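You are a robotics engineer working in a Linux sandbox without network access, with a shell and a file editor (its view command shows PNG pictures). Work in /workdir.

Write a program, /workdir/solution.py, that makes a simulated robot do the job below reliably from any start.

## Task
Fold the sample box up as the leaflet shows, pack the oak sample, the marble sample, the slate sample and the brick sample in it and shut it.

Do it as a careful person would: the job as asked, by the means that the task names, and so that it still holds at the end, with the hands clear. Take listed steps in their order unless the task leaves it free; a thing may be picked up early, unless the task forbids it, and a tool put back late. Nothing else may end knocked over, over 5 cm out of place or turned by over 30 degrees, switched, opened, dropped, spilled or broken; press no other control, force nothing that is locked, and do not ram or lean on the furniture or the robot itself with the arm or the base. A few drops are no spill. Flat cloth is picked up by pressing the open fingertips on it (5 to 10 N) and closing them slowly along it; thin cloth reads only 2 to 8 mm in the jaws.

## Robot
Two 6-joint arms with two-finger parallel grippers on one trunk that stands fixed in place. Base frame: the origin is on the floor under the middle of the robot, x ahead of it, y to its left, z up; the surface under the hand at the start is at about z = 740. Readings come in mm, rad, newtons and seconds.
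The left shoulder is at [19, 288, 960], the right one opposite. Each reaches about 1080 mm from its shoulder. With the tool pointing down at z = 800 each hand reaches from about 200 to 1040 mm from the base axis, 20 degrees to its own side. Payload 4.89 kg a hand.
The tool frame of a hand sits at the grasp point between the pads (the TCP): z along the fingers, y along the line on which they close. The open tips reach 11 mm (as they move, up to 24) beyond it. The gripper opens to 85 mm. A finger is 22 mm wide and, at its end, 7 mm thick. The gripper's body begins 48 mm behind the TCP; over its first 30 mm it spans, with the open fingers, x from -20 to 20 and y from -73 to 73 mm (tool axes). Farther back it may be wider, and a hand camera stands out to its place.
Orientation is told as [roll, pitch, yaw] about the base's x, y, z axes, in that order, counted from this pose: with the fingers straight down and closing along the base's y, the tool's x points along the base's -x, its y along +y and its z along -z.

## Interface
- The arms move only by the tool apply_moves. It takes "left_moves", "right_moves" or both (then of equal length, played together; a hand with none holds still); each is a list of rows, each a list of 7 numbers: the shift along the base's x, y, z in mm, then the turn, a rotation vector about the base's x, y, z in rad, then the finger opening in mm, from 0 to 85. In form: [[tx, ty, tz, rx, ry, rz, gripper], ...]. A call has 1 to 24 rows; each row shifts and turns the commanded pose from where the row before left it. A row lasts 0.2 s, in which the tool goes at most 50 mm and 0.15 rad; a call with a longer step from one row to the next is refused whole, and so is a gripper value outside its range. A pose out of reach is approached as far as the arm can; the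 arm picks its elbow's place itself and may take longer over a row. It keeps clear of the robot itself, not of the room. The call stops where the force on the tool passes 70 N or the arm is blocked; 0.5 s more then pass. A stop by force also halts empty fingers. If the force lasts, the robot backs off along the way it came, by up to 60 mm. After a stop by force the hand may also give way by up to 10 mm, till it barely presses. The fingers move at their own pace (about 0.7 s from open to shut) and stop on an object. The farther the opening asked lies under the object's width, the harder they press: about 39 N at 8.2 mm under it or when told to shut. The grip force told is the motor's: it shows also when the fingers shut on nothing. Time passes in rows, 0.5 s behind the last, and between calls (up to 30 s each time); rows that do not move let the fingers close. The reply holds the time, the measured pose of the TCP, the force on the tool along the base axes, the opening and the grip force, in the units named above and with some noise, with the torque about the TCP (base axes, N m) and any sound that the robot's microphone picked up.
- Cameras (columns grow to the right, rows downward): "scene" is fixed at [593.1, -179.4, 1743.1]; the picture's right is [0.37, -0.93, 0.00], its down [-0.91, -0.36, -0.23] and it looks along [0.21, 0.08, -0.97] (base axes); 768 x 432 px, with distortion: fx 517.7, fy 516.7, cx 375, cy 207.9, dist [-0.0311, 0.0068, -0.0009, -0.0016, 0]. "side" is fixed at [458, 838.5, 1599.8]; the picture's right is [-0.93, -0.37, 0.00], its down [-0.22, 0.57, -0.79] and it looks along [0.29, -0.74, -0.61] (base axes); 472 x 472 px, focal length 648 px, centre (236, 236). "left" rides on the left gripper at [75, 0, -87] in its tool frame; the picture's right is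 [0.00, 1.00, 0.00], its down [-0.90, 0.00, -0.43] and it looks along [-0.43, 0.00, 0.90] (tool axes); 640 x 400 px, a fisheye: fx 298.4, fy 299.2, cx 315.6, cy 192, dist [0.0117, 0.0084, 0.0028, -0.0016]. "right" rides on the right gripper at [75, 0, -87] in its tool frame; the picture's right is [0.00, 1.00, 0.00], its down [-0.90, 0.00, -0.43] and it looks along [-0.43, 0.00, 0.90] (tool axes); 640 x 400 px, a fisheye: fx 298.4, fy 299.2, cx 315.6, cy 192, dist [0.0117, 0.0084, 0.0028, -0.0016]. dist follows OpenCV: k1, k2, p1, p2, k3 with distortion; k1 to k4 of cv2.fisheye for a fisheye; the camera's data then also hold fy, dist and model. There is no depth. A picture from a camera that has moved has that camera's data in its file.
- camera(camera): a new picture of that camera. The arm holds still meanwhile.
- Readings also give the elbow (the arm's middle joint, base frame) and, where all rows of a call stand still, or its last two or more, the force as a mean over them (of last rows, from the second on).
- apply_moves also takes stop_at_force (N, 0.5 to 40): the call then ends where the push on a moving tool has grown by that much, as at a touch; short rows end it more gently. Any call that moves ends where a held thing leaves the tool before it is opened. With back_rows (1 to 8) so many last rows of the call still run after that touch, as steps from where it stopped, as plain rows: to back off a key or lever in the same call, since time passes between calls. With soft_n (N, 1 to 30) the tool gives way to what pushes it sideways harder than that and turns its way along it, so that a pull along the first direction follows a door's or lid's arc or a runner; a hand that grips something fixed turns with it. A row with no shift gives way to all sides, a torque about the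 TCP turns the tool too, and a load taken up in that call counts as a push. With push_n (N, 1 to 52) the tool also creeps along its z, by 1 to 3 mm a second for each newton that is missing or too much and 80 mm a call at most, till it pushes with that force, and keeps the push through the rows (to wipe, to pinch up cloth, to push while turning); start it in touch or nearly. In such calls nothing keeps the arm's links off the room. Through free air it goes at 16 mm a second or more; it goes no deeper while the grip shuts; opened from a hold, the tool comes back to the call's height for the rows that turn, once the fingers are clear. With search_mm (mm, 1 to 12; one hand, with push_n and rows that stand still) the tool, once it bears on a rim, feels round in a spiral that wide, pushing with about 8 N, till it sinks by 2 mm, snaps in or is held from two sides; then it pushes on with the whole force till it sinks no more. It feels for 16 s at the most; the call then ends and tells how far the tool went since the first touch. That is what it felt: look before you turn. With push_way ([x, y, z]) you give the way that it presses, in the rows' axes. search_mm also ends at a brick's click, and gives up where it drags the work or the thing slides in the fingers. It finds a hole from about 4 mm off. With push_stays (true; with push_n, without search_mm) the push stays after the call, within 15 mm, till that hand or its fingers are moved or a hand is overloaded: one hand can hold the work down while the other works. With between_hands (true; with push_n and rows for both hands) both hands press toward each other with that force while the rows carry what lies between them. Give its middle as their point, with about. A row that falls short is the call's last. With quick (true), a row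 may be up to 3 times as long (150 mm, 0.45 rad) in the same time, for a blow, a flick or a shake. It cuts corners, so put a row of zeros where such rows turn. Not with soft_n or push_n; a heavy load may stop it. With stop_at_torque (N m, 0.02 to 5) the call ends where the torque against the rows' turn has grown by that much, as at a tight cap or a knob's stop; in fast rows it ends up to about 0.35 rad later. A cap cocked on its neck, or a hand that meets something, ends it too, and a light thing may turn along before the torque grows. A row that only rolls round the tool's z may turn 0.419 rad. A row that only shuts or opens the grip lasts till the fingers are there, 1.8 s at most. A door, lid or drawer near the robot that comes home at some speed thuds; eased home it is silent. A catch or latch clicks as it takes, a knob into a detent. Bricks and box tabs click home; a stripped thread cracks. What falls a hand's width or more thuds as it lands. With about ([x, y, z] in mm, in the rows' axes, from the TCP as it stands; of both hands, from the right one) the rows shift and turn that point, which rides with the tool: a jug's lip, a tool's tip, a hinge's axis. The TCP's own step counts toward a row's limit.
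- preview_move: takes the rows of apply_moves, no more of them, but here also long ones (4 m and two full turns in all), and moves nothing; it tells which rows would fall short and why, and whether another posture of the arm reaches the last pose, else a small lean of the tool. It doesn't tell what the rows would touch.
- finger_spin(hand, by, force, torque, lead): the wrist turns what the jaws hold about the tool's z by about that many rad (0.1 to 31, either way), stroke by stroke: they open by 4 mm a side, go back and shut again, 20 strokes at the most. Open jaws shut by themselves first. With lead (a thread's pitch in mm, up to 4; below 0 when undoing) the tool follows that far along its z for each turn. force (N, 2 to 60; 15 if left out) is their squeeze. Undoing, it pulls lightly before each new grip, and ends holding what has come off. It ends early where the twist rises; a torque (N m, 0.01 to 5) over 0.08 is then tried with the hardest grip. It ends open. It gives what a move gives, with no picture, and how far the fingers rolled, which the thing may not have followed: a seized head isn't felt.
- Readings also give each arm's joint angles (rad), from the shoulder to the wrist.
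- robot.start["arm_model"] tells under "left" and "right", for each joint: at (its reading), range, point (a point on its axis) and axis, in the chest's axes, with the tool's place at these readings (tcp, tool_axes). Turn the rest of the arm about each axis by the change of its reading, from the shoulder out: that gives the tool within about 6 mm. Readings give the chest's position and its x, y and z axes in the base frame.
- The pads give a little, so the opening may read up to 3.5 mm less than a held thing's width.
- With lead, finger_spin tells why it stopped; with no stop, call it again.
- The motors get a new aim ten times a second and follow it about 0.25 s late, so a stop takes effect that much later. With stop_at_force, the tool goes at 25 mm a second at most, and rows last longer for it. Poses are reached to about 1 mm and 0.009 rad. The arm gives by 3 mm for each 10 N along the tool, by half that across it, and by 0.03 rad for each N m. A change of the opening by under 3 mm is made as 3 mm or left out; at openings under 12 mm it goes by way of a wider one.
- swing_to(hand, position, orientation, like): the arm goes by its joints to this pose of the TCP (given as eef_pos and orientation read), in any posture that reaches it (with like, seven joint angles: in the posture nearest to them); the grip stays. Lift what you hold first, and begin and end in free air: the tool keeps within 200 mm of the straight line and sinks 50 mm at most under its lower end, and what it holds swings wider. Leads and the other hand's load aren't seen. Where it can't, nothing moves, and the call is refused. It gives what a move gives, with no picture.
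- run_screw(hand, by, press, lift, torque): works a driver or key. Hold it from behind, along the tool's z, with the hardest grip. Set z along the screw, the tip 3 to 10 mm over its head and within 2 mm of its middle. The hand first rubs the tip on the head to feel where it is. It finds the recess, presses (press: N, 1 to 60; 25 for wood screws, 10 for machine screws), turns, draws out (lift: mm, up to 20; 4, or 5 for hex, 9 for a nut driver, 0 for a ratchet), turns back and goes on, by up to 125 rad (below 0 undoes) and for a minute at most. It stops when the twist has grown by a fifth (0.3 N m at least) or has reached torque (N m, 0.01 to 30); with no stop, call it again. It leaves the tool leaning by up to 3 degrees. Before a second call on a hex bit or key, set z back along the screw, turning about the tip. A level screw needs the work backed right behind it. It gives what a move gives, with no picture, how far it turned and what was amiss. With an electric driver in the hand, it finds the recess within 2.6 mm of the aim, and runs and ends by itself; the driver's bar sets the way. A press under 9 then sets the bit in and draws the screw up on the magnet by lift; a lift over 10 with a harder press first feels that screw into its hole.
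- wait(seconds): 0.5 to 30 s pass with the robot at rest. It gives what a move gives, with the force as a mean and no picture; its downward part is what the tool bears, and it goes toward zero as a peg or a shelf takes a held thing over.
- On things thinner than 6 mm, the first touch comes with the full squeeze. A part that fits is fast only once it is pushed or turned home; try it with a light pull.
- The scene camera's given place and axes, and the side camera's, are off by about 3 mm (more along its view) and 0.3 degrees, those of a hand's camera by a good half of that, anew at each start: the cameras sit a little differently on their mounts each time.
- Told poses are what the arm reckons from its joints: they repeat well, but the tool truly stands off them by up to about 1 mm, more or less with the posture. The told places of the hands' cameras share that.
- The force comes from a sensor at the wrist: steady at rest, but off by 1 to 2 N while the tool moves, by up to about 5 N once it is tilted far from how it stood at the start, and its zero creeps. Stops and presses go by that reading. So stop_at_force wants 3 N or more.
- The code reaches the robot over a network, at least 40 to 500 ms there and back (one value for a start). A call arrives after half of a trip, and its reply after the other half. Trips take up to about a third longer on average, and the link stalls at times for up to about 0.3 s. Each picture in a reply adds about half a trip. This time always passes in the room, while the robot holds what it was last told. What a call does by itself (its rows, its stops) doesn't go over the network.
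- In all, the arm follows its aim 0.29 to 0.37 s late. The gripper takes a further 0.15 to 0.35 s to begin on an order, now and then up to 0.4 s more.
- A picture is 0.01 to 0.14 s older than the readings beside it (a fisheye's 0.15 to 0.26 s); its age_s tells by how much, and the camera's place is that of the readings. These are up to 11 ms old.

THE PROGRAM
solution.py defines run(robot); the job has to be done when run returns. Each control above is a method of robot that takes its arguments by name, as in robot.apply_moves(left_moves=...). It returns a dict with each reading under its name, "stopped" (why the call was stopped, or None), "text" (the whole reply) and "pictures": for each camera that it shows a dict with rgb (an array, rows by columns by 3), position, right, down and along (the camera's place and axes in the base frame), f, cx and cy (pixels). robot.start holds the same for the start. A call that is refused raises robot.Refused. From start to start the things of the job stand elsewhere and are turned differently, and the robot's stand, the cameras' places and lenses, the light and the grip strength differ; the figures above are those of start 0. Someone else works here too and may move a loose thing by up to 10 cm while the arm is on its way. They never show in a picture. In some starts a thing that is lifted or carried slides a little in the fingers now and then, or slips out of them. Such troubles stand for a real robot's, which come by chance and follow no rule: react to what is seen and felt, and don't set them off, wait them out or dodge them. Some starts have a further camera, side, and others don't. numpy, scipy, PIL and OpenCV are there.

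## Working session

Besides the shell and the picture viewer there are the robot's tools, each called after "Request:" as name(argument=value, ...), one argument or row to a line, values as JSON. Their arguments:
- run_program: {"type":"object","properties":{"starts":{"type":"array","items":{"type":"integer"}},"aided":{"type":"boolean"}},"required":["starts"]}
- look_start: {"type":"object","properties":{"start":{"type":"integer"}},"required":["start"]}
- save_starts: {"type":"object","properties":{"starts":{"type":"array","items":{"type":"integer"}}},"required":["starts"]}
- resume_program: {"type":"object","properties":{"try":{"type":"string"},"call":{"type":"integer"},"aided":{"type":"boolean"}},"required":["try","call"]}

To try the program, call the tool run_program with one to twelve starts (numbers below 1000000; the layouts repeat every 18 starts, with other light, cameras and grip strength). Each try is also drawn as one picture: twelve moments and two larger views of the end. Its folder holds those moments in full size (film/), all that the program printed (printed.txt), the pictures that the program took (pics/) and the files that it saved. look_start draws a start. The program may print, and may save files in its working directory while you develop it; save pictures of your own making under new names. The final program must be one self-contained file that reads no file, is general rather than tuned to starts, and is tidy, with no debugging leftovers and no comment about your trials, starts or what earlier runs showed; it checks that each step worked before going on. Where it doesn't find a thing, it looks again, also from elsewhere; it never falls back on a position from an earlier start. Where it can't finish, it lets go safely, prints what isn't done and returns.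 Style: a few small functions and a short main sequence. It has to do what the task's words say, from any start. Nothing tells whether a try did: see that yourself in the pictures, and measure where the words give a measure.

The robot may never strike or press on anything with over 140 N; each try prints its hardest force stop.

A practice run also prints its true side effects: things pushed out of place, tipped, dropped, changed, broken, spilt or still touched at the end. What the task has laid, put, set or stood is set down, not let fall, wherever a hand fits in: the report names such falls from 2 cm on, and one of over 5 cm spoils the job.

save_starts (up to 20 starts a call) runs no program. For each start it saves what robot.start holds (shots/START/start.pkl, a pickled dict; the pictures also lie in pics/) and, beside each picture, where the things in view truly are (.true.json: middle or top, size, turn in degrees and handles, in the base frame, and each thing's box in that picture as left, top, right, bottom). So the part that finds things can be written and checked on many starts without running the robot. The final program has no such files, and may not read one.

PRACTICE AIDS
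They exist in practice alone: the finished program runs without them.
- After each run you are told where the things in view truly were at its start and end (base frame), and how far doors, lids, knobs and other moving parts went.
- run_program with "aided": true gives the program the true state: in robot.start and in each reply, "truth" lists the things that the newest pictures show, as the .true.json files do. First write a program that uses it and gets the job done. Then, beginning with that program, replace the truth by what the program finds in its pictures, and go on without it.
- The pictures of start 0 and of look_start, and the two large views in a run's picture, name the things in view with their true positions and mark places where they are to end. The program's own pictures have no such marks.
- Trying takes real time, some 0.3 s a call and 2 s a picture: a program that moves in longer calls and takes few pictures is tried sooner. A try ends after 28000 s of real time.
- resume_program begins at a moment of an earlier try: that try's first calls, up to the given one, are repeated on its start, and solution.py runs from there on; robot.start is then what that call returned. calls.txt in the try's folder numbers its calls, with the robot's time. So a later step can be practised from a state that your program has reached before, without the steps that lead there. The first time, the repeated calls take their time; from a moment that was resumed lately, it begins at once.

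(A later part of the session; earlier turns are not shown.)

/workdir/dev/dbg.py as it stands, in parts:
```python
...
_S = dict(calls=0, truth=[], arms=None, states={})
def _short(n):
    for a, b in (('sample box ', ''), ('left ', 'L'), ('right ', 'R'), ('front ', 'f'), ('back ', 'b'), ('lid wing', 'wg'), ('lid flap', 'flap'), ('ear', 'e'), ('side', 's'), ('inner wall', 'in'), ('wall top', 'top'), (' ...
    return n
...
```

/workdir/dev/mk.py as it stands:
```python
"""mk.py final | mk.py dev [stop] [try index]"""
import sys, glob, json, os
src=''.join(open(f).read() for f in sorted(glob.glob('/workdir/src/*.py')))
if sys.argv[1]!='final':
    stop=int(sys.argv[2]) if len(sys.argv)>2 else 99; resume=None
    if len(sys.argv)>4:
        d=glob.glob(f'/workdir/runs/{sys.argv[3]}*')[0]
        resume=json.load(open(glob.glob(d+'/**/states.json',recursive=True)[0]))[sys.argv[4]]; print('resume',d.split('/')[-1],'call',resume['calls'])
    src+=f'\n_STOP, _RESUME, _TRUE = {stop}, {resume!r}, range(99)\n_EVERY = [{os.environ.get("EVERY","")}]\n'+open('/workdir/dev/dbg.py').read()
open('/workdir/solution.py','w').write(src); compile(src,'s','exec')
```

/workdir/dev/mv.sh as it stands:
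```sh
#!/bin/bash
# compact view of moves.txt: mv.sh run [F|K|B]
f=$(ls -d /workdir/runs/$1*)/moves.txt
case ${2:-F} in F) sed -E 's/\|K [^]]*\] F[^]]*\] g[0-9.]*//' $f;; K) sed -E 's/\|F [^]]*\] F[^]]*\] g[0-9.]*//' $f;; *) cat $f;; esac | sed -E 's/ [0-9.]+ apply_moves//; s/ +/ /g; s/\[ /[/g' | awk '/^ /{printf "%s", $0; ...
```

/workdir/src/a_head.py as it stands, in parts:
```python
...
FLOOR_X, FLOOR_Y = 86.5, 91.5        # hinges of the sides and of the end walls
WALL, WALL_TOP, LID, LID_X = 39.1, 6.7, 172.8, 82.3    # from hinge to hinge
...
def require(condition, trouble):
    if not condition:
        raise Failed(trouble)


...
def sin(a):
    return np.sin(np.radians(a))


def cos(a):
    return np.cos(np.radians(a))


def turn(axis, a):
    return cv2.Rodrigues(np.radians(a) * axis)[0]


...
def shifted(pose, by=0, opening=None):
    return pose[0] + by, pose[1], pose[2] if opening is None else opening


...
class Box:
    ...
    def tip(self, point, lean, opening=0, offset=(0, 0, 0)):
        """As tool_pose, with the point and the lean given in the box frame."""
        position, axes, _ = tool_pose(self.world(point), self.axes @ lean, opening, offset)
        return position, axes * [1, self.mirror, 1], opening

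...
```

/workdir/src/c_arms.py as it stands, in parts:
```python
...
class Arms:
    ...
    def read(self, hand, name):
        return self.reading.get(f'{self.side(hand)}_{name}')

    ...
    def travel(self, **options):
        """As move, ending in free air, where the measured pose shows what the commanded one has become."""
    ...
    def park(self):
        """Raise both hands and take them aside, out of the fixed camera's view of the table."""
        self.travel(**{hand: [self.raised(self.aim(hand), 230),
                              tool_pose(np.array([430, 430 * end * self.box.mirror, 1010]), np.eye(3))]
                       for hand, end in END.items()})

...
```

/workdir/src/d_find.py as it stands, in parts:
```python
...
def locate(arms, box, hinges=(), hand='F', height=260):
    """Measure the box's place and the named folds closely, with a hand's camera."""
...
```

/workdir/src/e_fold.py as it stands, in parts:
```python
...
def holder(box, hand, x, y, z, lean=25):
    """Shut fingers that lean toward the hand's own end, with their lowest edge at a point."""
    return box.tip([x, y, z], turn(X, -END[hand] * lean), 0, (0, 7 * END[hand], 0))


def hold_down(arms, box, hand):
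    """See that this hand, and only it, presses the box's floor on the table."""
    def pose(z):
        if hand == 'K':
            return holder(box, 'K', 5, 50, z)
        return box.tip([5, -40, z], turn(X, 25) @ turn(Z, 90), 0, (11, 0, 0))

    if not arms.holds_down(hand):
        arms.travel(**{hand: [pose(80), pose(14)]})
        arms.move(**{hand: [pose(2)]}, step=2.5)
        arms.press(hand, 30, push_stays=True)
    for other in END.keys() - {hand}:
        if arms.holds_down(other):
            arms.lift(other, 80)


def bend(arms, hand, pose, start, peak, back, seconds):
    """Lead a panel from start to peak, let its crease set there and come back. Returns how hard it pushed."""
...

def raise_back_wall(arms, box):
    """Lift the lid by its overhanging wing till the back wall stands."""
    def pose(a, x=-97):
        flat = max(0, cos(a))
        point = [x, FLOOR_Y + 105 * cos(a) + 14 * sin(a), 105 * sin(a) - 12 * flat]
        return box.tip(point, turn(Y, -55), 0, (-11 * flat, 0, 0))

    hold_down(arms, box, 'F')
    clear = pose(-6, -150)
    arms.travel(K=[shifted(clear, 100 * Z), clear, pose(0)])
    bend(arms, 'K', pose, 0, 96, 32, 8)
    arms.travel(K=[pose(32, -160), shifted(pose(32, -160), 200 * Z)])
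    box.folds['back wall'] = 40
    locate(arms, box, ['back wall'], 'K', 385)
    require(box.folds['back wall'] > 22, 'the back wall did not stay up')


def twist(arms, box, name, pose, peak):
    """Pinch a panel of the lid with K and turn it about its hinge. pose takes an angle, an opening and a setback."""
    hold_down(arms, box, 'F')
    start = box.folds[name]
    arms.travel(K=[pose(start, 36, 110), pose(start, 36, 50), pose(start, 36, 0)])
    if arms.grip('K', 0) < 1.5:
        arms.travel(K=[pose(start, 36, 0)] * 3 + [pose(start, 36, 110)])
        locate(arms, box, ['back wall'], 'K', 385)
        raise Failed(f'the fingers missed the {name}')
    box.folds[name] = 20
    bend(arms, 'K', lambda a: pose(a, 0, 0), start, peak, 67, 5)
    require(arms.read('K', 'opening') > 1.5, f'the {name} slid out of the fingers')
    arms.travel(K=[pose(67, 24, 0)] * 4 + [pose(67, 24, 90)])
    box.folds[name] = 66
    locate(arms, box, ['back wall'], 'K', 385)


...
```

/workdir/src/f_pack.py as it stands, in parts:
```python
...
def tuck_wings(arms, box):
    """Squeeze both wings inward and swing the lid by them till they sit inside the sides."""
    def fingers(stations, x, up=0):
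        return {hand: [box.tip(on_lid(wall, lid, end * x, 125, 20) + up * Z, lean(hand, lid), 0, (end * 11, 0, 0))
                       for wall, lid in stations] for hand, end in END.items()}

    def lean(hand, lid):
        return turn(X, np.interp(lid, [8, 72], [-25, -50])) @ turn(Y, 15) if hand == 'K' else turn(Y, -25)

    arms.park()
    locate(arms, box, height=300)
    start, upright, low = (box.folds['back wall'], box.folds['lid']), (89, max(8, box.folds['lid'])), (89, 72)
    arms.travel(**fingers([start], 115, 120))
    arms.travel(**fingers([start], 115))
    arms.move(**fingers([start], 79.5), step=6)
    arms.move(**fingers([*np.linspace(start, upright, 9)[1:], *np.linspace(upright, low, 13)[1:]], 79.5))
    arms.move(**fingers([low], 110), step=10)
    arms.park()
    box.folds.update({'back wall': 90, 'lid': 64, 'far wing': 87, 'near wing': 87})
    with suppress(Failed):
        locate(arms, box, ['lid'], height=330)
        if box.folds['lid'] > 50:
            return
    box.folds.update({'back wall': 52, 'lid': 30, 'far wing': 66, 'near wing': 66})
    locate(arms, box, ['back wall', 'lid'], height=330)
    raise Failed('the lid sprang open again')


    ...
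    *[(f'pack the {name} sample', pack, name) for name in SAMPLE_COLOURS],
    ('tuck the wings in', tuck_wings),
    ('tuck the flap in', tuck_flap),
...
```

```bash
cd /workdir && dev/mv.sh 035 B | head -60; grep -n "out of reach" runs/035_start6/*.txt | head; ls runs/035_start6 runs/035_start6/pics | head -80
```

```text
[20] tuck the wings in
263 |F [-277.1 -344.6 270.2] F[-0.9 0.8 0.8] g0.0 |K [-258.4 514.6 270.1] F[-0.6 -0.4 -0.4] g0.0  Lfe90 Lwg66 flap64
266 |F [88.9 -40.2 179.1] F[-1.2 1.5 0.7] g0.0 |K [-258.4 514.7 270.1] F[-0.4 0. -0.4] g0.0  bw9 fw89 in92 Lfe90 Rfe90 top87
270 |F [-124.3 249. 165. ] F[-1. -0.3 0.2] g0.0 |K [117.6 253.5 168.2] F[0.5 0.9 1.7] g0.0 ['left hand out of reach, approached as far as the arm can: row 13 (row 13: the bw9 Lwg66 lid-2 flap64 Rwg66
273 |F [-124.2 248.9 45. ] F[-0.9 -0.2 0.7] g0.0 |K [126.3 248.6 47.1] F[0.2 -0. 1.6] g0.0  bw9 Lwg66 lid-2 flap64 Rwg66
276 |F [-89.2 248.9 44.6] F[-1.1 -0.2 0.7] g0.0 |K [90.2 249.3 47.4] F[0.8 0.2 1.5] g0.0  bw6 Lwg66 lid-3 flap64 Rwg66
279 |F [-89.3 -33.3 58. ] F[-0.8 0.2 0.6] g0.0 |K [90.1 -33.8 60.4] F[0.7 1.6 1.7] g0.0  bw8 fw89 in92 Lfe90 Rfe90 top87
282 |F [-119.5 -33.3 58.1] F[-0.8 0. 0.8] g0.0 |K [120.4 -33.8 60.6] F[0.2 1.1 2.5] g0.0  bw8 fw89 in92 Lfe90 Rfe90 top87
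285 |F [-275.7 -343.8 270.8] F[-0.7 1. 0.4] g0.0 |K [-258.8 518.7 269.4] F[0.4 -0.6 -1. ] g0.0  Lfe90 Lwg66 flap64
288 |F [88.6 -40.6 210.6] F[-0.9 0.8 1.1] g0.0 |K [-257.9 518.8 270.1] F[0.5 -0.7 -0.6] g0.0  bw8 fw89 in92 Lfe90 Rfe90 top87
292 |F [-276.9 -341.9 270.1] F[-0.9 1. 1.4] g0.0 |K [-257.8 517.7 271.9] F[-0.7 -0.4 -0.8] g0.0  Lfe90 Lwg66 flap64
296 |F [58.8 0.9 319.9] F[-1.7 0.9 0.6] g0.0 |K [-257.9 517.8 271.9] F[-0.2 -0.4 -0.3] g0.0  bw8 fw89 in92 Lfe90 Rfe90 top87
300 |F [-276.3 -341. 270.1] F[-1. 0.6 0.7] g0.0 |K [-258.8 518.3 270.7] F[-0.2 -0.9 -1. ] g0.0  Lfe90 Lwg66 flap64
303 |F [-275.9 -342. 270.2] F[-0.8 0.6 0.7] g0.0 |K [62.4 161.3 319.7] F[-1.2 -0.3 -0.6] g0.0  bw8 Lwg66 lid-3 flap64 Rwg66 top87
307 |F [-275.8 -341.9 270.2] F[-1.1 1. 0.6] g0.0 |K [-258.4 517.6 270.3] F[-1.4 -1.2 -1.2] g0.0  Lfe90 Lwg66 flap64
310 |F [89.4 -39.7 208.9] F[-0.9 1.2 0.7] g0.0 |K [-258.2 518. 270.4] F[-0.7 -0.7 -0.4] g0.0  bw8 fw89 in92 Lfe90 Rwg66 top87
314 |F [-281.7 -339.1 269.9] F[-1. 0.8 1.1] g0.0 |K [-246. 519.6 270.5] F[-0.6 0.2 -0.4] g0.0  Lfe90 Lwg66 flap64
317 |F [89.2 -39.9 179.2] F[-1.2 0.7 0.8] g0.0 |K [-245.9 519.7 270.4] F[-0.7 -0.5 -0.7] g0.0  bw8 fw89 in92 Lfe90 Rwg66 top87
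321 |F [-124.6 211. 169.7] F[-1.1 0.3 0.2] g0.0 |K [125.8 209. 172.6] F[1. 1.6 1.4] g0.0  bw8 Lwg66 lid-3 flap64 Rwg66
324 |F [-124.3 210.9 50. ] F[-1.1 -0.1 0.5] g0.0 |K [125.6 208.8 53.1] F[0.9 0.7 2.7] g0.0  bw8 Lwg66 lid-3 flap64 Rwg66
327 |F [-88.7 211.5 49.8] F[-0.8 0.2 0.4] g0.0 |K [89.5 209.3 52.9] F[1.6 1.4 2.3] g0.0  bw8 Lwg66 lid-3 flap64 Rwg66
330 |F [-88.3 -32.7 58.1] F[-0.6 -0.1 0.4] g0.0 |K [90.3 -35.2 61.4] F[0.9 1.5 1.8] g0.0  bw8 fw89 in92 Lfe90 Rwg66 top87
333 |F [-119.3 -33. 57.8] F[-0.4 0.4 0.7] g0.0 |K [120.6 -35.2 61. ] F[0.5 1.3 1.8] g0.0  bw8 fw89 in92 Lfe90 top87
336 |F [-283. -336.8 270. ] F[-0.8 0.3 0.7] g0.0 |K [-244.9 522.4 270.9] F[-0.2 -0.2 0. ] g0.0  Lfe90 Lwg66 flap64
339 |F [88.9 -41. 209.6] F[-1. 0.9 1. ] g0.0 |K [-245. 522.4 270.9] F[-0.3 -0.2 -1.2] g0.0  bw8 fw89 in92 Lfe90 Rwg66 top87
343 |F [-283. -337.1 270.4] F[-0.9 0.8 0.9] g0.0 |K [-245. 522.2 270.9] F[-0.4 -0.3 -0.3] g0.0  Lfe90 Lwg66 flap64
347 |F [62.2 -2.5 320.6] F[-1.1 0.2 0.8] g0.0 |K [-245. 522.4 270.8] F[-0.8 -1.1 -0.1] g0.0  bw8 fw89 in92 Lfe90 Rwg66 top87
351 |F [-283.5 -336.5 270.6] F[-1. 0.8 0.5] g0.0 |K [-245. 522.3 270.8] F[-0.6 0. -0.5] g0.0  Lfe90 Lwg66 flap64
354 |F [-283. -337. 270.3] F[-1. 0.4 0.9] g0.0 |K [68. 157.8 320.5] F[-0.7 0. -0.7] g0.0  bw8 Lwg66 lid-3 flap64 Rwg66 top87
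358 |F [-282.9 -336.7 270.3] F[-1. 0.6 0.6] g0.0 |K [-245.2 522.4 271. ] F[0. -1.4 -0.8] g0.0  Lwg66 flap64
361 |F [89.3 -40.9 210.2] F[-0.9 0.7 0.7] g0.0 |K [-244.9 522.5 271.1] F[-0.4 -1. -0.4] g0.0  bw8 fw89 in92 Rwg66 top87
365 |F [-289.8 -329. 270.2] F[-0.5 0.8 1.3] g0.0 |K [-230.1 529.1 269.7] F[-0.6 -0.6 -0.7] g0.0  Lwg66 flap64
368 |F [89. -41. 179.1] F[-0.7 0.9 0.3] g0.0 |K [-230.1 529.2 269.7] F[-0.5 -0.6 -0.4] g0.0  bw8 fw89 in92 Rwg66 top87
372 |F [-292. -329. 270.5] F[-0.4 0.5 1.2] g0.0 |K [-230. 529.1 269.6] F[-0.1 -0.6 -0.8] g0.0  Lwg66 flap64
376 |F [61.2 -3.3 321.1] F[-1.5 0. 0.7] g0.0 |K [-230.2 528.9 269.8] F[-0.1 -0.3 -0.4] g0.0  bw8 fw89 in92 lid-3 Rwg66 top87
380 |F [-290.9 -328.7 269.6] F[-0.8 0.7 0.6] g0.0 |K [-230.2 528.8 269.9] F[-1.8 -0.8 -1.1] g0.0  Lwg66 flap64
383 |F [-290.5 -329. 269.8] F[-0.8 0.3 0.5] g0.0 |K [73.2 157.2 319.4] F[-1. -0.1 -0.7] g0.0  bw8 Lwg66 lid-3 flap64 Rwg66 top87
387 |F [-290.3 -328.6 269.8] F[-0.6 0.6 0.6] g0.0 |K [-230.2 529.1 269.3] F[-0.3 -0.5 -0.7] g0.0  Lwg66 flap64
runs/035_start6/moves.txt:6:270 605.5 apply_moves |F [-124.3  249.   165. ] F[-1.  -0.3  0.2] g0.0 |K [117.6 253.5 168.2] F[0.5 0.9 1.7] g0.0 ['left hand out of reach, approached as far as the arm can: row 13 (row 13: the arm would meet the other arm; sh']
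runs/035_start6/printed.txt:3:   !! 270 ['left hand out of reach, approached as far as the arm can: row 13 (row 13: the arm would meet the other arm; sh']
runs/035_start6:
calls.txt
film
film.png
moves.txt
pics
printed.txt
solution.py
states.json

runs/035_start6/pics:
314_scene.json
314_scene.png
316_right.json
316_right.png
317_scene.json
317_scene.png
319_right.json
319_right.png
320_scene.json
320_scene.png
321_right.json
321_right.png
323_right.json
323_right.png
324_scene.json
324_scene.png
326_right.json
326_right.png
327_scene.json
327_scene.png
329_right.json
329_right.png
330_scene.json
330_scene.png
332_right.json
332_right.png
333_scene.json
333_scene.png
335_right.json
335_right.png
336_scene.json
336_scene.png
338_right.json
338_right.png
339_scene.json
339_scene.png
341_right.json
341_right.png
342_scene.json
342_scene.png
343_right.json
343_right.png
345_right.json
345_right.png
346_scene.json
346_scene.png
347_scene.json
347_scene.png
349_right.json
349_right.png
350_scene.json
350_scene.png
351_right.json
351_right.png
353_right.json
353_right.png
354_scene.json
354_scene.png
356_left.json
356_left.png
357_scene.json
357_scene.png
358_left.json
358_left.png
360_right.json
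360_right.png
361_scene.json
361_scene.png
363_right.json
```

View /workdir/runs/035_start6/film.png

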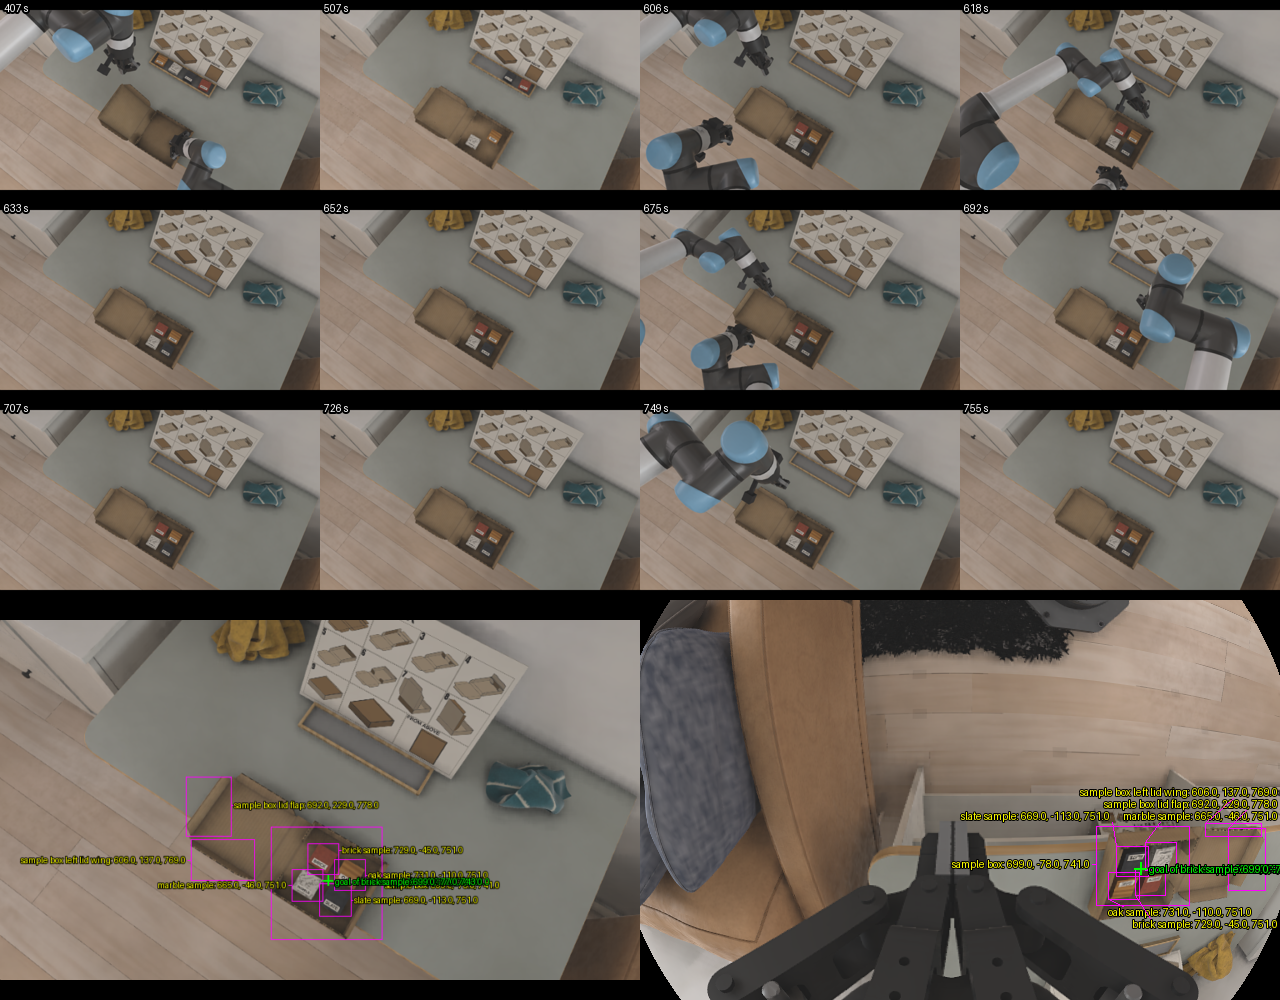

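```bash
cd /workdir && grep -h -A6 "raise the back wall\|open the lid wide\|fold the near wing\|fold the flap" runs/03[234]*/printed.txt | head -60; dev/mv.sh 033 B | grep -A12 "raise the back" | head -30; ls runs | head -40; grep -l "tuck\|lid " runs/02[3-7]*/printed.txt
```

```text
[11] raise the back wall #131 t302
   push 1.4
   fit#139 q0.75 [696.8 -78.7   0.6]  err [-2.  -2.3  0.1] bw40
     true [699.  -76.4   0.5] bw41 fw89 in92 Lbe89 Lfe90 Ls89 Rbe88 Rfe90 Rs89 top87
[12] fold the near wing #140 t327
   push 3.4
     true [698.6 -75.4   0.9] fw89 in92 Lbe89 Lfe90 Ls89 Rbe88 Rfe90 Rs89 top87
[13] fold the far wing #149 t353
   push 1.4
     true [699.3 -75.4   1. ] fw89 in92 Lbe89 Lfe90 Ls89 Rbe88 Rfe90 Rs89 top87
[14] fold the flap #158 t379
   push 7.9
     true [699.7 -76.1   0.7] fw89 in92 Lbe89 Lfe90 Ls89 flap64 Rbe88 Rfe90 Rs89 top87
The box is folded, packed and shut.
--
[14] fold the flap #158 t379
   push 10.3
   fit#168 q0.89 [699.6 -76.6   0.8]  err [-0.  -0.6 -0. ] bw42
     true [699.6 -76.    0.8] bw42 fw89 in92 Lbe89 Lfe90 Ls89 Rbe88 Rfe90 Rs89 top87
[15] pack the oak sample #169 t406
   fit#171 q0.96 [698.6 -77.3   0.7]  err [-0.4 -1.3 -0.3]
   oak#171 0.57 [1005.9  131.4] 3 err [-2.1 -1.6] 0.0
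--
[15] open the lid wide #169 t407
   push 1.6
   fit#177 q0.83 [699.9 -72.8   2.1]  err [0.3 3.2 1.2] bw17
     true [699.6 -76.    0.8] bw9 fw89 in92 Lbe89 Lfe90 Ls89 Rbe88 Rfe90 Rs89 top87
[16] pack the oak sample #178 t423
   fit#180 q0.97 [698.9 -78.7   1.3]  err [-0.1 -2.7  0.3] bw11
   oak#182 0.57 [1005.9  131.4] 3 err [-2.1 -1.6] 0.0
002_start0
003_start2
004_start2
005_start2
006_start2
007_start2
008_start2
009_start2
010_start2
011_start2
012_start0
013_start0
014_start0
015_start0
016_start0
017_start0
018_start0
019_start0
020_start0
021_start0
022_start0
023_start0
024_start0
025_start0
026_start0
027_start0
028_start6
029_start6
030_start6
031_start6
032_start6
033_start6
034_start6
035_start6
runs/023_start0/printed.txt
runs/024_start0/printed.txt
runs/025_start0/printed.txt
runs/026_start0/printed.txt
runs/027_start0/printed.txt
```

```bash
cd /workdir && for r in 023 024 025 026 027; do echo == $r; cut -c1-200 runs/${r}_start0/printed.txt | tail -32; done
```

```text
== 023
    [653.0, -82.0, 741.0] 0.0 0 fwall 89, inner wall 89, Lbear -19, Lfear 90, Lside 89, Rbear -12, Rside 89, wall top 90
    [653.0, -81.0, 741.0] 0.0 0 fwall 89, inner wall 89, Lfear 90, Lside 89, Rbear 87, Rfear 90, Rside 89, wall top 90
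    [653.0, -81.0, 741.0] 0.0 0 fwall 89, inner wall 89, Lbear 88, Lside 89, Rbear 87, Rside 89, wall top 90
under 218.6  |K [-103.   196.   -20.5] F[-4.3 -0.7 -1.4] g0.0
30 220.4  |K [-103.2  189.4   34.2] F[-4.8 -0.8 -3.3] g0.0
    [653.0, -81.0, 741.0] 0.0 0 bwall 24, fwall 89, inner wall 89, Lbear 88, Lwing 3, Lside 89, lid 9, Rbear 87, Rside 89, wall top 90
60 222.6  |K [-100.6  155.5   81. ] F[-4.4  0.9 -2.7] g0.0
    [653.0, -81.0, 741.0] 0.0 0 bwall 57, fwall 89, inner wall 89, Lbear 88, Lwing 3, Lside 89, lid 9, Rbear 87, Rside 89, wall top 90
96 224.8  |K [-97.6  94.4 104.8] F[-4.1  1.5 -1.3] g0.0
    [653.0, -81.0, 741.0] 0.0 0 bwall 91, fwall 89, inner wall 89, Lbear 90, Lwing 3, Lside 89, lid 9, Rbear 90, Rside 89, wall top 90
    [654.0, -81.0, 741.0] 0.0 0 bwall 41, fwall 89, inner wall 89, Lbear 88, Lwing 2, Lside 89, Rbear 87, Rside 89, wall top 90
pinch 243.3  |K [-102.4  222.7  115.7] F[-0.6 -1.2 -1. ] g2.7
    [654.0, -81.0, 741.0] 0.0 0 fwall 89, inner wall 89, Lbear 88, Lside 89, Rbear 87, Rside 89, wall top 90
twist 253.8  |K [-73.7 210.1 129.6] F[ 2.1 -2.3 -3.5] g3.3
    [653.0, -81.0, 741.0] 0.0 0 fwall 89, inner wall 89, Lfear 90, Lwing 114, Lside 89, Rfear 90, Rside 89, wall top 90
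    [654.0, -81.0, 741.0] 0.0 0 bwall 40, fwall 89, inner wall 89, Lbear 88, Lwing 66, Lside 89, Rbear 87, Rside 89, wall top 90
pinch 265.2  |K [103.1 225.8 113.5] F[ 1.2 -0.6 -2.9] g2.7
    [654.0, -81.0, 741.0] 0.0 0 fwall 89, inner wall 89, Lbear 88, Lside 89, Rbear 87, Rside 89, wall top 90
twist 275.6  |K [ 74.1 213.9 128.1] F[ 1.7 -0.2  0. ] g3.3
    [654.0, -81.0, 741.0] 0.0 0 fwall 89, inner wall 89, Lbear 88, Lside 89, Rbear 87, Rwing 115, Rside 89, wall top 90
    [654.0, -81.0, 741.0] 0.0 0 bwall 40, fwall 89, inner wall 89, Lbear 88, Lside 89, Rbear 87, Rwing 66, Rside 89, wall top 90
== 024
    [654.0, -81.0, 741.0] 0.0 0 bwall 40, fwall 89, inner wall 89, Lbear 88, Lfear 90, Lside 89, Rbear 87, Rside 89, wall top 90
pinch 286.9  |K [ -0.3 263.9 145.4] F[ 1.5 -0.6 -1.9] g2.7
twist 296.9  |K [  0.1 243.  143.9] F[-2.7  6.1  0.2] g2.7
    [654.0, -81.0, 741.0] 0.0 0 fwall 89, inner wall 89, Lfear 90, Lwing 66, Lside 89, lid 1, lid flap 112, Rwing 66, Rside 89, wall top 90
    [654.0, -81.0, 741.0] 0.0 0 fwall 89, inner wall 89, Lbear 88, Lfear 90, Lside 89, lid flap 65, Rbear 87, Rfear 90, Rside 89, wall top 90
    [653.0, -81.0, 741.0] 0.0 0 fwall 89, inner wall 89, Lfear 90, Lwing 66, Lside 89, lid flap 65, Rfear 90, Rwing 66, wall top 90
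grip lean 10 316.3  |F [ 294.5 -173.     8.2] F[0.9 0.6 0.5] g48.0
above 322.4  |F [ 28.4 -30.8  14.1] F[0.8 0.3 0.1] g48.0
down 324.2  |F [ 28.5 -31.    6.6] F[0.7 0.4 1.2] g48.0
grip lean 10 336.4  |F [295.6 -94.7   8.1] F[0.9 0.  0.4] g48.0
above 342.8  |F [28.6 34.9 14.1] F[ 0.8  0.5 -0.4] g48.0
down 344.6  |F [28.6 35.1  6.4] F[0.7 0.6 0.7] g48.0
grip lean 16 357.1  |F [297.  -17.    9.2] F[1.2 0.2 0.1] g48.0
above 363.4  |F [-27.4 -32.3  15. ] F[ 1.1  0.4 -0.4] g48.0
down 365.2  |F [-27.  -32.1   7.1] F[1.  0.7 0.6] g48.0
grip lean 24 377.3  |F [297.   62.8  10.9] F[0.8 0.4 0.3] g48.0
above 383.6  |F [-27.2  34.5  16.3] F[1.3 0.7 0.8] g48.0
down 385.5  |F [-26.9  34.7   8.8] F[1.3 1.  1.1] g48.0
    [653.0, -81.0, 741.0] 0.0 0 fwall 89, inner wall 89, Lfear 90, Lwing 66, Lside 89, lid flap 65, Rfear 90, Rwing 66, wall top 90
== 025
    [653.0, -81.0, 741.0] 0.0 0 fwall 89, inner wall 89, Lbear 88, Lwing 66, Lside 89, lid flap 65, Rwing 66, Rside 89, wall top 90
in 396.3  |F [-90.5 204.7 117.7] F[-3.   0.4  1.3] g0.0 |K [ 91.4 203.3 119.7] F[ 6.7  0.8 -2. ] g0.0
    [653.0, -81.0, 742.0] 0.0 0 bwall 39, Lbear 88, Lwing 96, Lside 89, lid flap 65, Rbear 87, Rwing 97, Rside 89, wall top 90
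lid 399.1  |F [-90.   57.5 157.5] F[-2.2  0.6  0.3] g0.0 |K [ 91.   55.8 160.2] F[ 4.9  1.3 -0.3] g0.0
    [653.0, -81.0, 741.0] 0.0 0 bwall 87, Lbear 89, Lwing 97, Lside 89, lid 7, lid flap 65, Rbear 89, Rwing 97, Rside 89, wall top 90
lid 401.3  |F [-90.4   1.6 123.6] F[-0.8  1.5  1.1] g0.0 |K [ 90.7   0.4 126.5] F[ 4.6  1.3 -1.7] g0.0
    [653.0, -81.0, 741.0] 0.0 0 bwall 91, fwall 89, inner wall 89, Lwing 96, Lside 89, lid 31, lid flap 65, Rbear 90, Rwing 96, Rside 89, wall top 90
lid 403.7  |F [-89.9 -32.1  58. ] F[-1.3  0.4  1.3] g0.0 |K [ 90.9 -33.6  60.6] F[ 4.5  0.  -0.7] g0.0
    [653.0, -82.0, 741.0] 0.0 0 bwall 91, fwall 89, inner wall 89, Lwing 96, Lside 89, lid 64, lid flap 65, Rbear 90, Rwing 96, Rside 89, wall top 90
    [653.0, -82.0, 741.0] 0.0 0 bwall 91, fwall 89, inner wall 89, Lwing 86, Lside 89, lid 64, lid flap 65, Rbear 90, Rwing 86, Rside 89, wall top 90
== 026
    [653.0, -82.0, 741.0] 0.0 0 inner wall 89, Lbear 90, Lwing 86, Lside 89, lid 64, lid flap 65, Rbear 90, Rwing 86, Rside 89, wall top 90
ready 416.3  |F [   0.4 -110.5   94.5] F[-1.2 -0.5  0. ] g0.0 |K [  0.1 105.5  23.9] F[ 0.1  0.5 -0.8] g0.0
in 419.4  |F [  0.7 -78.3  77. ] F[-1.3 -0.9  1.6] g0.0 |K [  0.1 105.7  24. ] F[ 0.2  0.8 -0.6] g0.0
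    [653.0, -82.0, 741.0] 0.0 0 bwall 90, fwall 89, inner wall 89, Lbear 90, Lwing 86, lid 57, lid flap 72, Rbear 90, Rwing 86, wall top 90
down 422.0  |F [  0.2 -84.   52.9] F[-1.1  0.   0.3] g0.0 |K [  0.  105.6  24. ] F[ 0.4  0.8 -0.5] g0.0
    [653.0, -82.0, 741.0] 0.0 0 bwall 90, fwall 89, inner wall 89, Lbear 90, Lwing 86, lid 57, lid flap 65, Rbear 90, Rwing 86, wall top 90
down 423.8  |F [  0.6 -84.1  45. ] F[-0.8 -0.4  0.5] g0.0 |K [  0.  105.6  24. ] F[ 0.2  0.4 -0.3] g0.0
    [653.0, -82.0, 741.0] 0.0 0 bwall 90, fwall 89, inner wall 89, Lbear 90, Lwing 86, lid 57, lid flap 65, Rbear 90, Rwing 86, wall top 90
    [653.0, -82.0, 741.0] 0.0 0 bwall 90, fwall 89, inner wall 89, Lbear 90, Lwing 86, lid 56, lid flap 65, Rbear 90, Rwing 86, wall top 90
top 431.2  |F [  0.5 -65.8  44.7] F[-1.3 -0.2  0.3] g0.0 |K [  0.  105.8  24.1] F[ 0.   1.3 -0.4] g0.0
    [653.0, -88.0, 741.0] 0.0 0 bwall 80, fwall 89, inner wall 89, Lbear 89, Lwing 66, Lside 89, lid 38, Rbear 89, Rside 89, wall top 90
pressed 433.7  |F [  0.2 -66.   11.1] F[-0.8 -0.4  1.2] g0.0 |K [  0.  105.7  24.1] F[ 0.3  1.3 -0.5] g0.0
    [653.0, -88.0, 741.0] 0.0 0 bwall 80, fwall 89, inner wall 89, Lbear 89, Lwing 66, Lside 89, lid 38, Rbear 89, Rside 89, wall top 90
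    [653.0, -88.0, 741.0] 0.0 0 bwall 52, fwall 89, inner wall 89, Lbear 88, Lwing 66, lid 33, lid flap 65, Rbear 87, Rwing 66, wall top 90
== 027
    [653.0, -82.0, 741.0] 0.0 0 bwall 91, fwall 89, inner wall 89, Lwing 86, Lside 89, lid 64, lid flap 65, Rbear 90, Rwing 86, Rside 89, wall top 90
ready 416.3  |F [  0.2 -55.7 147.9] F[-1.  -0.2  0.3] g0.0 |K [  0.1 105.1  24. ] F[ 0.6  1.4 -0.9] g0.0
lowered 419.6  |F [  0.2 -65.5  83.8] F[-1.  -0.5  1.7] g0.0 |K [  0.1 105.2  24.2] F[ 0.   0.6 -0.9] g0.0
    [653.0, -82.0, 741.0] 0.0 0 bwall 91, fwall 89, inner wall 89, Lwing 87, Lside 89, lid 76, lid flap 65, Rbear 90, Rwing 87, Rside 89, wall top 90
    [653.0, -82.0, 741.0] 0.0 0 bwall 91, fwall 89, inner wall 89, Lwing 87, Lside 89, lid 76, lid flap 65, Rbear 90, Rwing 87, Rside 89, wall top 90
in 425.4  |F [  0.7 -88.   69.4] F[-2.  -9.   2.5] g0.0 |K [  0.  107.4  23.9] F[ 0.3  6.4 -0.2] g0.0
    [654.0, -80.0, 741.0] 0.0 0 bwall 89, fwall 89, inner wall 89, Lwing 87, Lside 89, lid 78, lid flap 91, Rbear 89, Rwing 87, Rside 89, wall top 90
down 427.6  |F [  0.8 -88.7  56.5] F[-1.9 -9.2  2.6] g0.0 |K [  0.  107.8  23.9] F[ 0.4  7.7 -0.4] g0.0
    [654.0, -80.0, 741.0] 0.0 0 bwall 89, fwall 89, inner wall 89, Lwing 87, Lside 89, lid 83, lid flap 96, Rbear 89, Rwing 87, Rside 89, wall top 90
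down 429.7  |F [  0.8 -89.5  45.1] F[-1.6 -9.4  1.5] g0.0 |K [  0.  107.8  23.9] F[ 0.2  7.9 -0.1] g0.0
    [654.0, -80.0, 741.0] 0.0 0 bwall 89, fwall 89, inner wall 89, Lwing 87, Lside 89, lid 86, lid flap 96, Rbear 89, Rwing 87, Rside 89, wall top 90
    [654.0, -82.0, 741.0] 0.0 0 bwall 89, fwall 89, inner wall 89, Lwing 87, Lside 89, lid 86, lid flap 91, Rbear 89, Rwing 87, Rside 89, wall top 90
top 437.2  |F [  0.3 -55.5  46.4] F[-0.9 -0.3  2. ] g0.0 |K [ -0.1 105.2  24.2] F[ 0.2  0.6 -0.5] g0.0
    [654.0, -83.0, 741.0] 0.0 0 bwall 89, fwall 89, inner wall 89, Lwing 87, Lside 89, lid 90, lid flap 89, Rbear 89, Rwing 87, Rside 89, wall top 90
pressed 439.0  |F [  0.2 -55.4  40.1] F[-1.2  0.1  3.4] g0.0 |K [ -0.1 105.2  24.2] F[ 0.3  0.5 -0.5] g0.0
    [654.0, -83.0, 741.0] 0.0 0 bwall 89, fwall 89, inner wall 89, Lwing 87, Lside 89, lid 93, lid flap 87, Rbear 89, Rwing 87, Rside 89, wall top 90
    [654.0, -83.0, 741.0] 0.0 0 bwall 89, fwall 89, inner wall 89, Lwing 87, Lside 89, lid 93, lid flap 87, Rbear 89, Rwing 87, Rside 89, wall top 90
```

```bash
cd /workdir && python3 - <<'E'
import re
p='src/e_fold.py'; s=open(p).read()
s=s.replace('''    """See that this hand, and only it, presses the box's floor on the table."""
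    def pose(z):
        if hand == 'K':
            return holder(box, 'K', 5, 50, z)
''','''    """See that this hand, and only it, presses the box on the table: by its floor, or by its wall once packed."""
    def pose(z):
        if hand == 'K':
            return holder(box, 'K', 5, 50, z)
        if box.taken:
            return box.tip([0, -88, WALL + z], turn(Z, 90))
''')
old=s[s.index('def raise_back_wall'):s.index('def twist')]
new='''def raise_back_wall(arms, box):
    """Lift the lid where it overhangs the table till the back wall stands."""
    def pose(a, out=0):
        flat, x = max(0, cos(a)), -68 if box.folds['near wing'] else -97
        point = [x - out, FLOOR_Y + 105 * cos(a) + 14 * sin(a), 105 * sin(a) - 12 * flat]
        return box.tip(point, turn(Y, -55), 0, (-11 * flat, 0, 0))

    hold_down(arms, box, 'F')
    arms.travel(K=[shifted(pose(-6, 55), 100 * Z), pose(-6, 55), pose(0)])
    bend(arms, 'K', pose, 0, 96, 32, 8)
    arms.travel(K=[pose(32, 63), shifted(pose(32, 63), 200 * Z)])
    box.folds['back wall'] = 40
    locate(arms, box, ['back wall'], 'K', 385)
    require(box.folds['back wall'] > 22, 'the back wall did not stay up')


'''
s=s.replace(old,new); open(p,'w').write(s)
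p='src/f_pack.py'; s=open(p).read()
s=s.replace("""    ('tuck the wings in', tuck_wings),""","""    ('raise the lid', raise_back_wall),
    ('tuck the wings in', tuck_wings),""")
s=s.replace("""    arms.park()
    locate(arms, box, height=300)
    start, upright""","""    arms.park()
    start, upright""")
open(p,'w').write(s)
E
EVERY=21,22 python3 dev/mk.py dev 99 034 20
```

```text
resume 034_start6 call 262
```

Request:
resume_program(
  try="034_start6",
  call=262,
  aided=true,
)

```text
start 6: the program ran to its end; ended at 708 s after 73 calls; force stops 0; side effects: none; picture: runs/036_start6/film.png
truly, at the start (base frame, mm): sample box middle [766.0, -4.0, 741.0], turned 6.0 degrees; oak sample middle [1008.0, 133.0, 753.0], turned -87.0 degrees; sample box inside top [765.0, -3.0, 743.0], turned 6.0 degrees; marble sample middle [1008.0, 54.0, 753.0], turned -94.0 degrees; slate sample middle [1008.0, -25.0, 753.0], turned -92.0 degrees; brick sample middle [1008.0, -104.0, 753.0], turned -85.0 degrees; sample box left lid wing middle [646.0, 204.0, 741.0], turned to 0.0 degrees (shut 90.0, open 0.0); sample box left back ear middle [649.0, 95.0, 741.0], turned to 0.0 degrees (shut 90.0, open 0.0); sample box left front ear middle [672.0, -127.0, 741.0], turned to 0.0 degrees (shut 90.0, open 0.0); sample box lid middle [743.0, 212.0, 741.0], turned to 0.0 degrees (shut 90.0, open 0.0); sample box lid flap middle [732.0, 313.0, 741.0], turned to 0.0 degrees (shut 90.0, open 0.0); sample box inner wall middle [782.0, -160.0, 741.0], turned to 0.0 degrees (shut 90.0, open 0.0); sample box wall top middle [780.0, -138.0, 741.0], turned to 0.0 degrees (shut 90.0, open 0.0); sample box back wall middle [754.0, 106.0, 741.0], turned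 to -0.0 degrees (shut 90.0, open 0.0); sample box front wall middle [777.0, -115.0, 741.0], turned to -0.0 degrees (shut 90.0, open 0.0); sample box left side middle [660.0, -15.0, 741.0], turned to 0.0 degrees (shut 90.0, open 0.0)
truly, at the end (base frame, mm): sample box middle [777.0, -81.0, 741.0], turned 0.0 degrees; oak sample middle [808.0, -113.0, 751.0], turned -89.0 degrees; sample box inside top [777.0, -79.0, 743.0], turned 0.0 degrees; marble sample middle [743.0, -47.0, 751.0], turned -89.0 degrees; slate sample middle [746.0, -114.0, 751.0], turned -90.0 degrees; brick sample middle [807.0, -48.0, 751.0], turned -89.0 degrees
truly, parts that move: sample box left lid wing turns from 90 (shut) to 0 (open) degrees: 0 at the start, 0 to 95.1 on the way, 86.9 at the end; sample box left back ear turns from 90 (shut) to 0 (open) degrees: 0 at the start, 0 to 90.1 on the way, 89.5 at the end; sample box left front ear turns from 90 (shut) to 0 (open) degrees: 0 at the start, 0 to 89.5 on the way, 89.5 at the end; sample box lid turns from 90 (shut) to 0 (open) degrees: 0 at the start, -2.4 to 90.2 on the way, 90.2 at the end; sample box lid flap turns from 90 (shut) to 0 (open) degrees: 0 at the start, 0 to 100.5 on the way, 89.9 at the end; sample box inner wall turns from 90 (shut) to 0 (open) degrees: 0 at the start, 0 to 91.6 on the way, 89.4 at the end; sample box wall top turns from 90 (shut) to 0 (open) degrees: 0 at the start, 0 to 89.6 on the way, 89.6 at the end; sample box back wall turns from 90 (shut) to 0 (open) degrees: -0 at the start, -0 to 90.7 on the way, 90 at the end
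[20] raise the lid #262 t595
   push 3.0
   fit#273 q0.96 [700.5 -78.7   0.5]  err [ 0.9 -2.1 -0.4] bw41
     true [699.6 -76.6   1. ] bw42 fw91 in89 Lbe89 Ls89 flap64 Rbe88 Rwg66 Rs89 top90
[21] tuck the wings in #274 t630
   fit#299 q0.98 [701.  -80.5   0.2]  err [ 0.1 -3.2  0.2] lid68
     true [700.9 -77.3   0.1] bw91 fw89 in89 Lwg86 lid66 flap64 Rbe90 Rwg86 Rs89 top90
[22] tuck the flap in #300 t664
   fit#328 q0.99 [701.  -82.6  -0. ]  err [-0.1 -1.9  0. ] lid96
     true [701.1 -80.7  -0.1] bw90 fw89 in89 Lwg87 lid90 flap90 Rbe90 Rwg87 Rs89 top90
[23] push the box onto the table #329 t693
   fit#334 q0.97 [776.9 -82.8   0.2]  err [-0.1 -1.8  0.2]
     true [777. -81.   0.] 
The box is folded, packed and shut.
```

```bash
cd /workdir && dev/mv.sh 036 B | head -60
```

```text
[20] raise the lid
263 |F [0.3 -88.1 53.8] F[-1. 0.9 0.8] g0.0 |K [-258.4 514.6 270.1] F[-0.2 0.4 0.1] g0.0 
264 |F [0. -88. 42.5] F[-0.6 0.9 1. ] g0.0 |K [-258.5 514.7 270.1] F[-0.3 0.1 0. ] g0.0 
265 |F [0.2 -86.7 41.4] F[-7.3 -0.7 30.6] g0.0 |K [-259.2 514.5 270.2] F[-0.3 0.1 0. ] g0.0 
266 |F [0.3 -86.7 41.3] F[-7.1 -0.4 30.8] g0.0 |K [-75. 196.1 -21.8] F[-2.9 2.6 -0.6] g0.0 
267 |F [0.4 -86.7 41.3] F[-6.7 0.4 30.6] g0.0 |K [-68.8 94. 103.5] F[-4.3 4.4 -1. ] g0.0 
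268 620.0 wait |F [0.7 -86.7 41.3] F[-5.9 -0.2 30. ] g0.0 |K [-68.7 93.7 103.4] F[-4.2 4. -0.7] g0.0 
269 |F [0.7 -86.7 41.3] F[-7.2 -0.4 30.8] g0.0 |K [-73.8 186.9 36.4] F[-2.7 1.5 -0.7] g0.0 
270 624.0 wait |F [0.6 -86.8 41.2] F[-6.9 -0.6 30.6] g0.0 |K [-73.9 186.9 36.3] F[-2.7 1.7 -0.5] g0.0 
271 |F [0.7 -86.8 41.2] F[-7. -0.2 30.6] g0.0 |K [-136.2 187.1 236.6] F[-3.1 2.6 -1.4] g0.0 
272 |F [0.8 -86.8 41.2] F[-6.7 -0.4 28.8] g0.0 |K [89.4 230.1 264.1] F[0.1 0.1 -0.6] g0.0 
[21] tuck the wings in
275 |F [-274.5 -349.5 256.9] F[-1. 1.2 1.2] g0.0 |K [-265.4 511.4 270.5] F[0.1 -0.9 -0.8] g0.0  Lwg66 flap64 top90
278 |F [-125.3 202.4 240.5] F[-1.1 0.2 0.6] g0.0 |K [124.8 201.1 243.1] F[0.7 0.3 0.4] g0.0  bw42 Lwg66 flap64 Rwg66
281 |F [-125.5 202.4 120.6] F[-0.7 0. 0.8] g0.0 |K [126.6 201. 121.1] F[1.1 0.2 0.8] g0.0  bw42 Lwg66 flap64 Rwg66
284 |F [-91.6 202.3 120.1] F[-5. -1.8 0.7] g0.0 |K [92.3 200.8 121.2] F[5.6 1.2 0.6] g0.0  bw41 Lwg94 flap64 Rwg94
287 |F [-90.2 -32.1 58.9] F[-3.5 0.4 1.2] g0.0 |K [92. -34.6 59.9] F[3.9 2.2 2.3] g0.0  fw89 in89 Lwg95 lid66 flap64 Rwg95 top90
290 |F [-120. -32.4 58. ] F[-0.5 -0.1 0.7] g0.0 |K [120.9 -35.3 59.2] F[0.7 1.1 2.5] g0.0  in89 Lwg86 lid66 flap64 Rwg86 top90
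293 |F [-274.8 -348.6 270.7] F[-0.8 0.7 0.7] g0.0 |K [-265.3 509.5 269.2] F[0.1 -0.9 -0.4] g0.0  flap64
296 |F [88.1 -40.8 210.1] F[-1.3 0.8 1. ] g0.0 |K [-264.7 509.7 269.2] F[-0.6 -0.7 -1.1] g0.0  bw91 fw89 in89 Lwg86 lid66 flap64 Rwg86 top90
[22] tuck the flap in
301 |F [-2.1 -60.9 126.5] F[-1.6 0.3 1.3] g36.0 |K [0.4 104.7 24.7] F[-1.1 1. -0.4] g0.0  bw91 fw89 in89 Lwg86 lid66 flap64 Rwg86 top90
304 |F [0.6 -84.8 74.1] F[-1.9 1.2 2.5] g36.0 |K [0.6 104.5 25. ] F[-0.7 -0.3 -0.8] g0.0  bw91 fw89 in89 Lfe90 lid75 flap64 Rwg86 top90
307 |F [0.9 -61.4 68. ] F[-1.5 -2.4 2.1] g36.4 |K [0.6 105.1 25. ] F[-0.5 1.2 -1. ] g0.0  bw90 fw89 in89 Lfe90 lid76 flap100 Rwg86 top90
310 |F [0.6 -62.3 57.8] F[-0.5 -3.9 3.4] g36.8 |K [0.6 105.2 25. ] F[-1.1 2.1 -0.7] g0.0  bw90 fw89 in89 Lfe90 lid80 flap100 Rwg87 top90
313 |F [0.9 -84.9 60.2] F[-1.2 0.9 1.4] g36.0 |K [0.6 104.7 25. ] F[-0.8 -0.6 -0.9] g0.0  bw90 fw89 in89 Lfe90 lid80 flap93 Rwg87 top90
316 |F [0.5 -87.6 33. ] F[-2.2 0. 3.5] g36.0 |K [0.5 104.8 25. ] F[-0.7 -0.5 -0.8] g0.0  bw90 fw89 in89 Lfe90 lid90 flap90 Rwg87 top90
319 |F [0.3 -97.8 112.1] F[-1.6 0.4 0.9] g36.0 |K [0.2 136.1 60.9] F[-0. -0.3 -0.7] g0.0  bw90 fw89 in89 Lwg87 lid90 flap90 Rwg87 top90
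322 |F [-272.9 -348.5 271.1] F[-0.7 0.1 0.7] g0.0 |K [-268.1 511.5 270.5] F[0.3 -0.1 0.1] g0.0  
325 |F [87.9 -40.2 140.1] F[-0.8 0.9 0.8] g0.0 |K [-268.2 511.6 271.5] F[-0.1 -0.5 -0.3] g0.0  bw90 fw89 in89 Lwg87 lid90 flap90 Rwg87 top90
[23] push the box onto the table
330 |F [-121.7 -0.2 19.3] F[-0.8 0.4 0.9] g85.2 |K [-270.5 512.6 271.5] F[-0.5 -0.5 -0.2] g0.0 
331 |F [-23.5 0. 17.8] F[-1.7 0.2 1.2] g85.2 |K [-270.6 512.5 271.5] F[-0.6 -0.7 0.1] g0.0 
332 |F [-47. 0.1 99.7] F[-0.8 0.5 0.5] g85.2 |K [-270.5 512.5 271.5] F[-0.8 -0.5 0. ] g0.0 
333 |F [-269.8 -348.6 269.7] F[-0.6 0.9 0.7] g0.0 |K [-270.5 512.5 271.5] F[0.1 -0.7 -0.5] g0.0 
```

View /workdir/runs/036_start6/film.png

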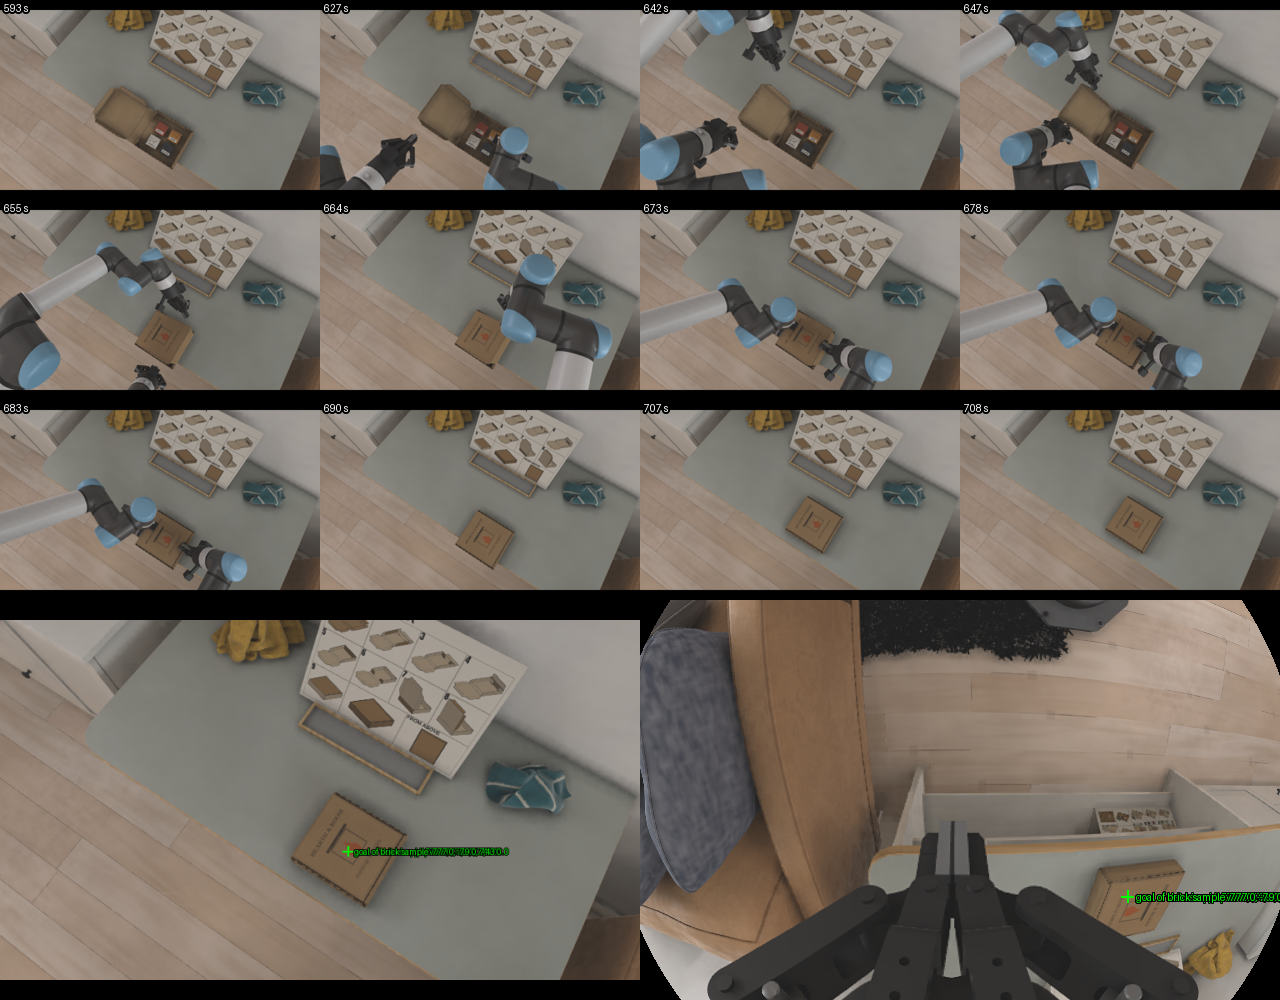

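```bash
cd /workdir && python3 - <<'E'
p='dev/dbg.py'; s=open(p).read()
s=s.replace("def _short(n):","""_txt = open('log.txt', 'w'); _print = print
def print(*a, **k):
    _print(*a, **k, file=_txt, flush=True)
    if str(a[0]).startswith(('Trying', 'Not done', 'The box', 'Packing')): _print(f"#{_S['calls']}", *a, **k)
def _short(n):""")
open(p,'w').write(s)
E
python3 dev/mk.py dev
```

```text
(no output)
```

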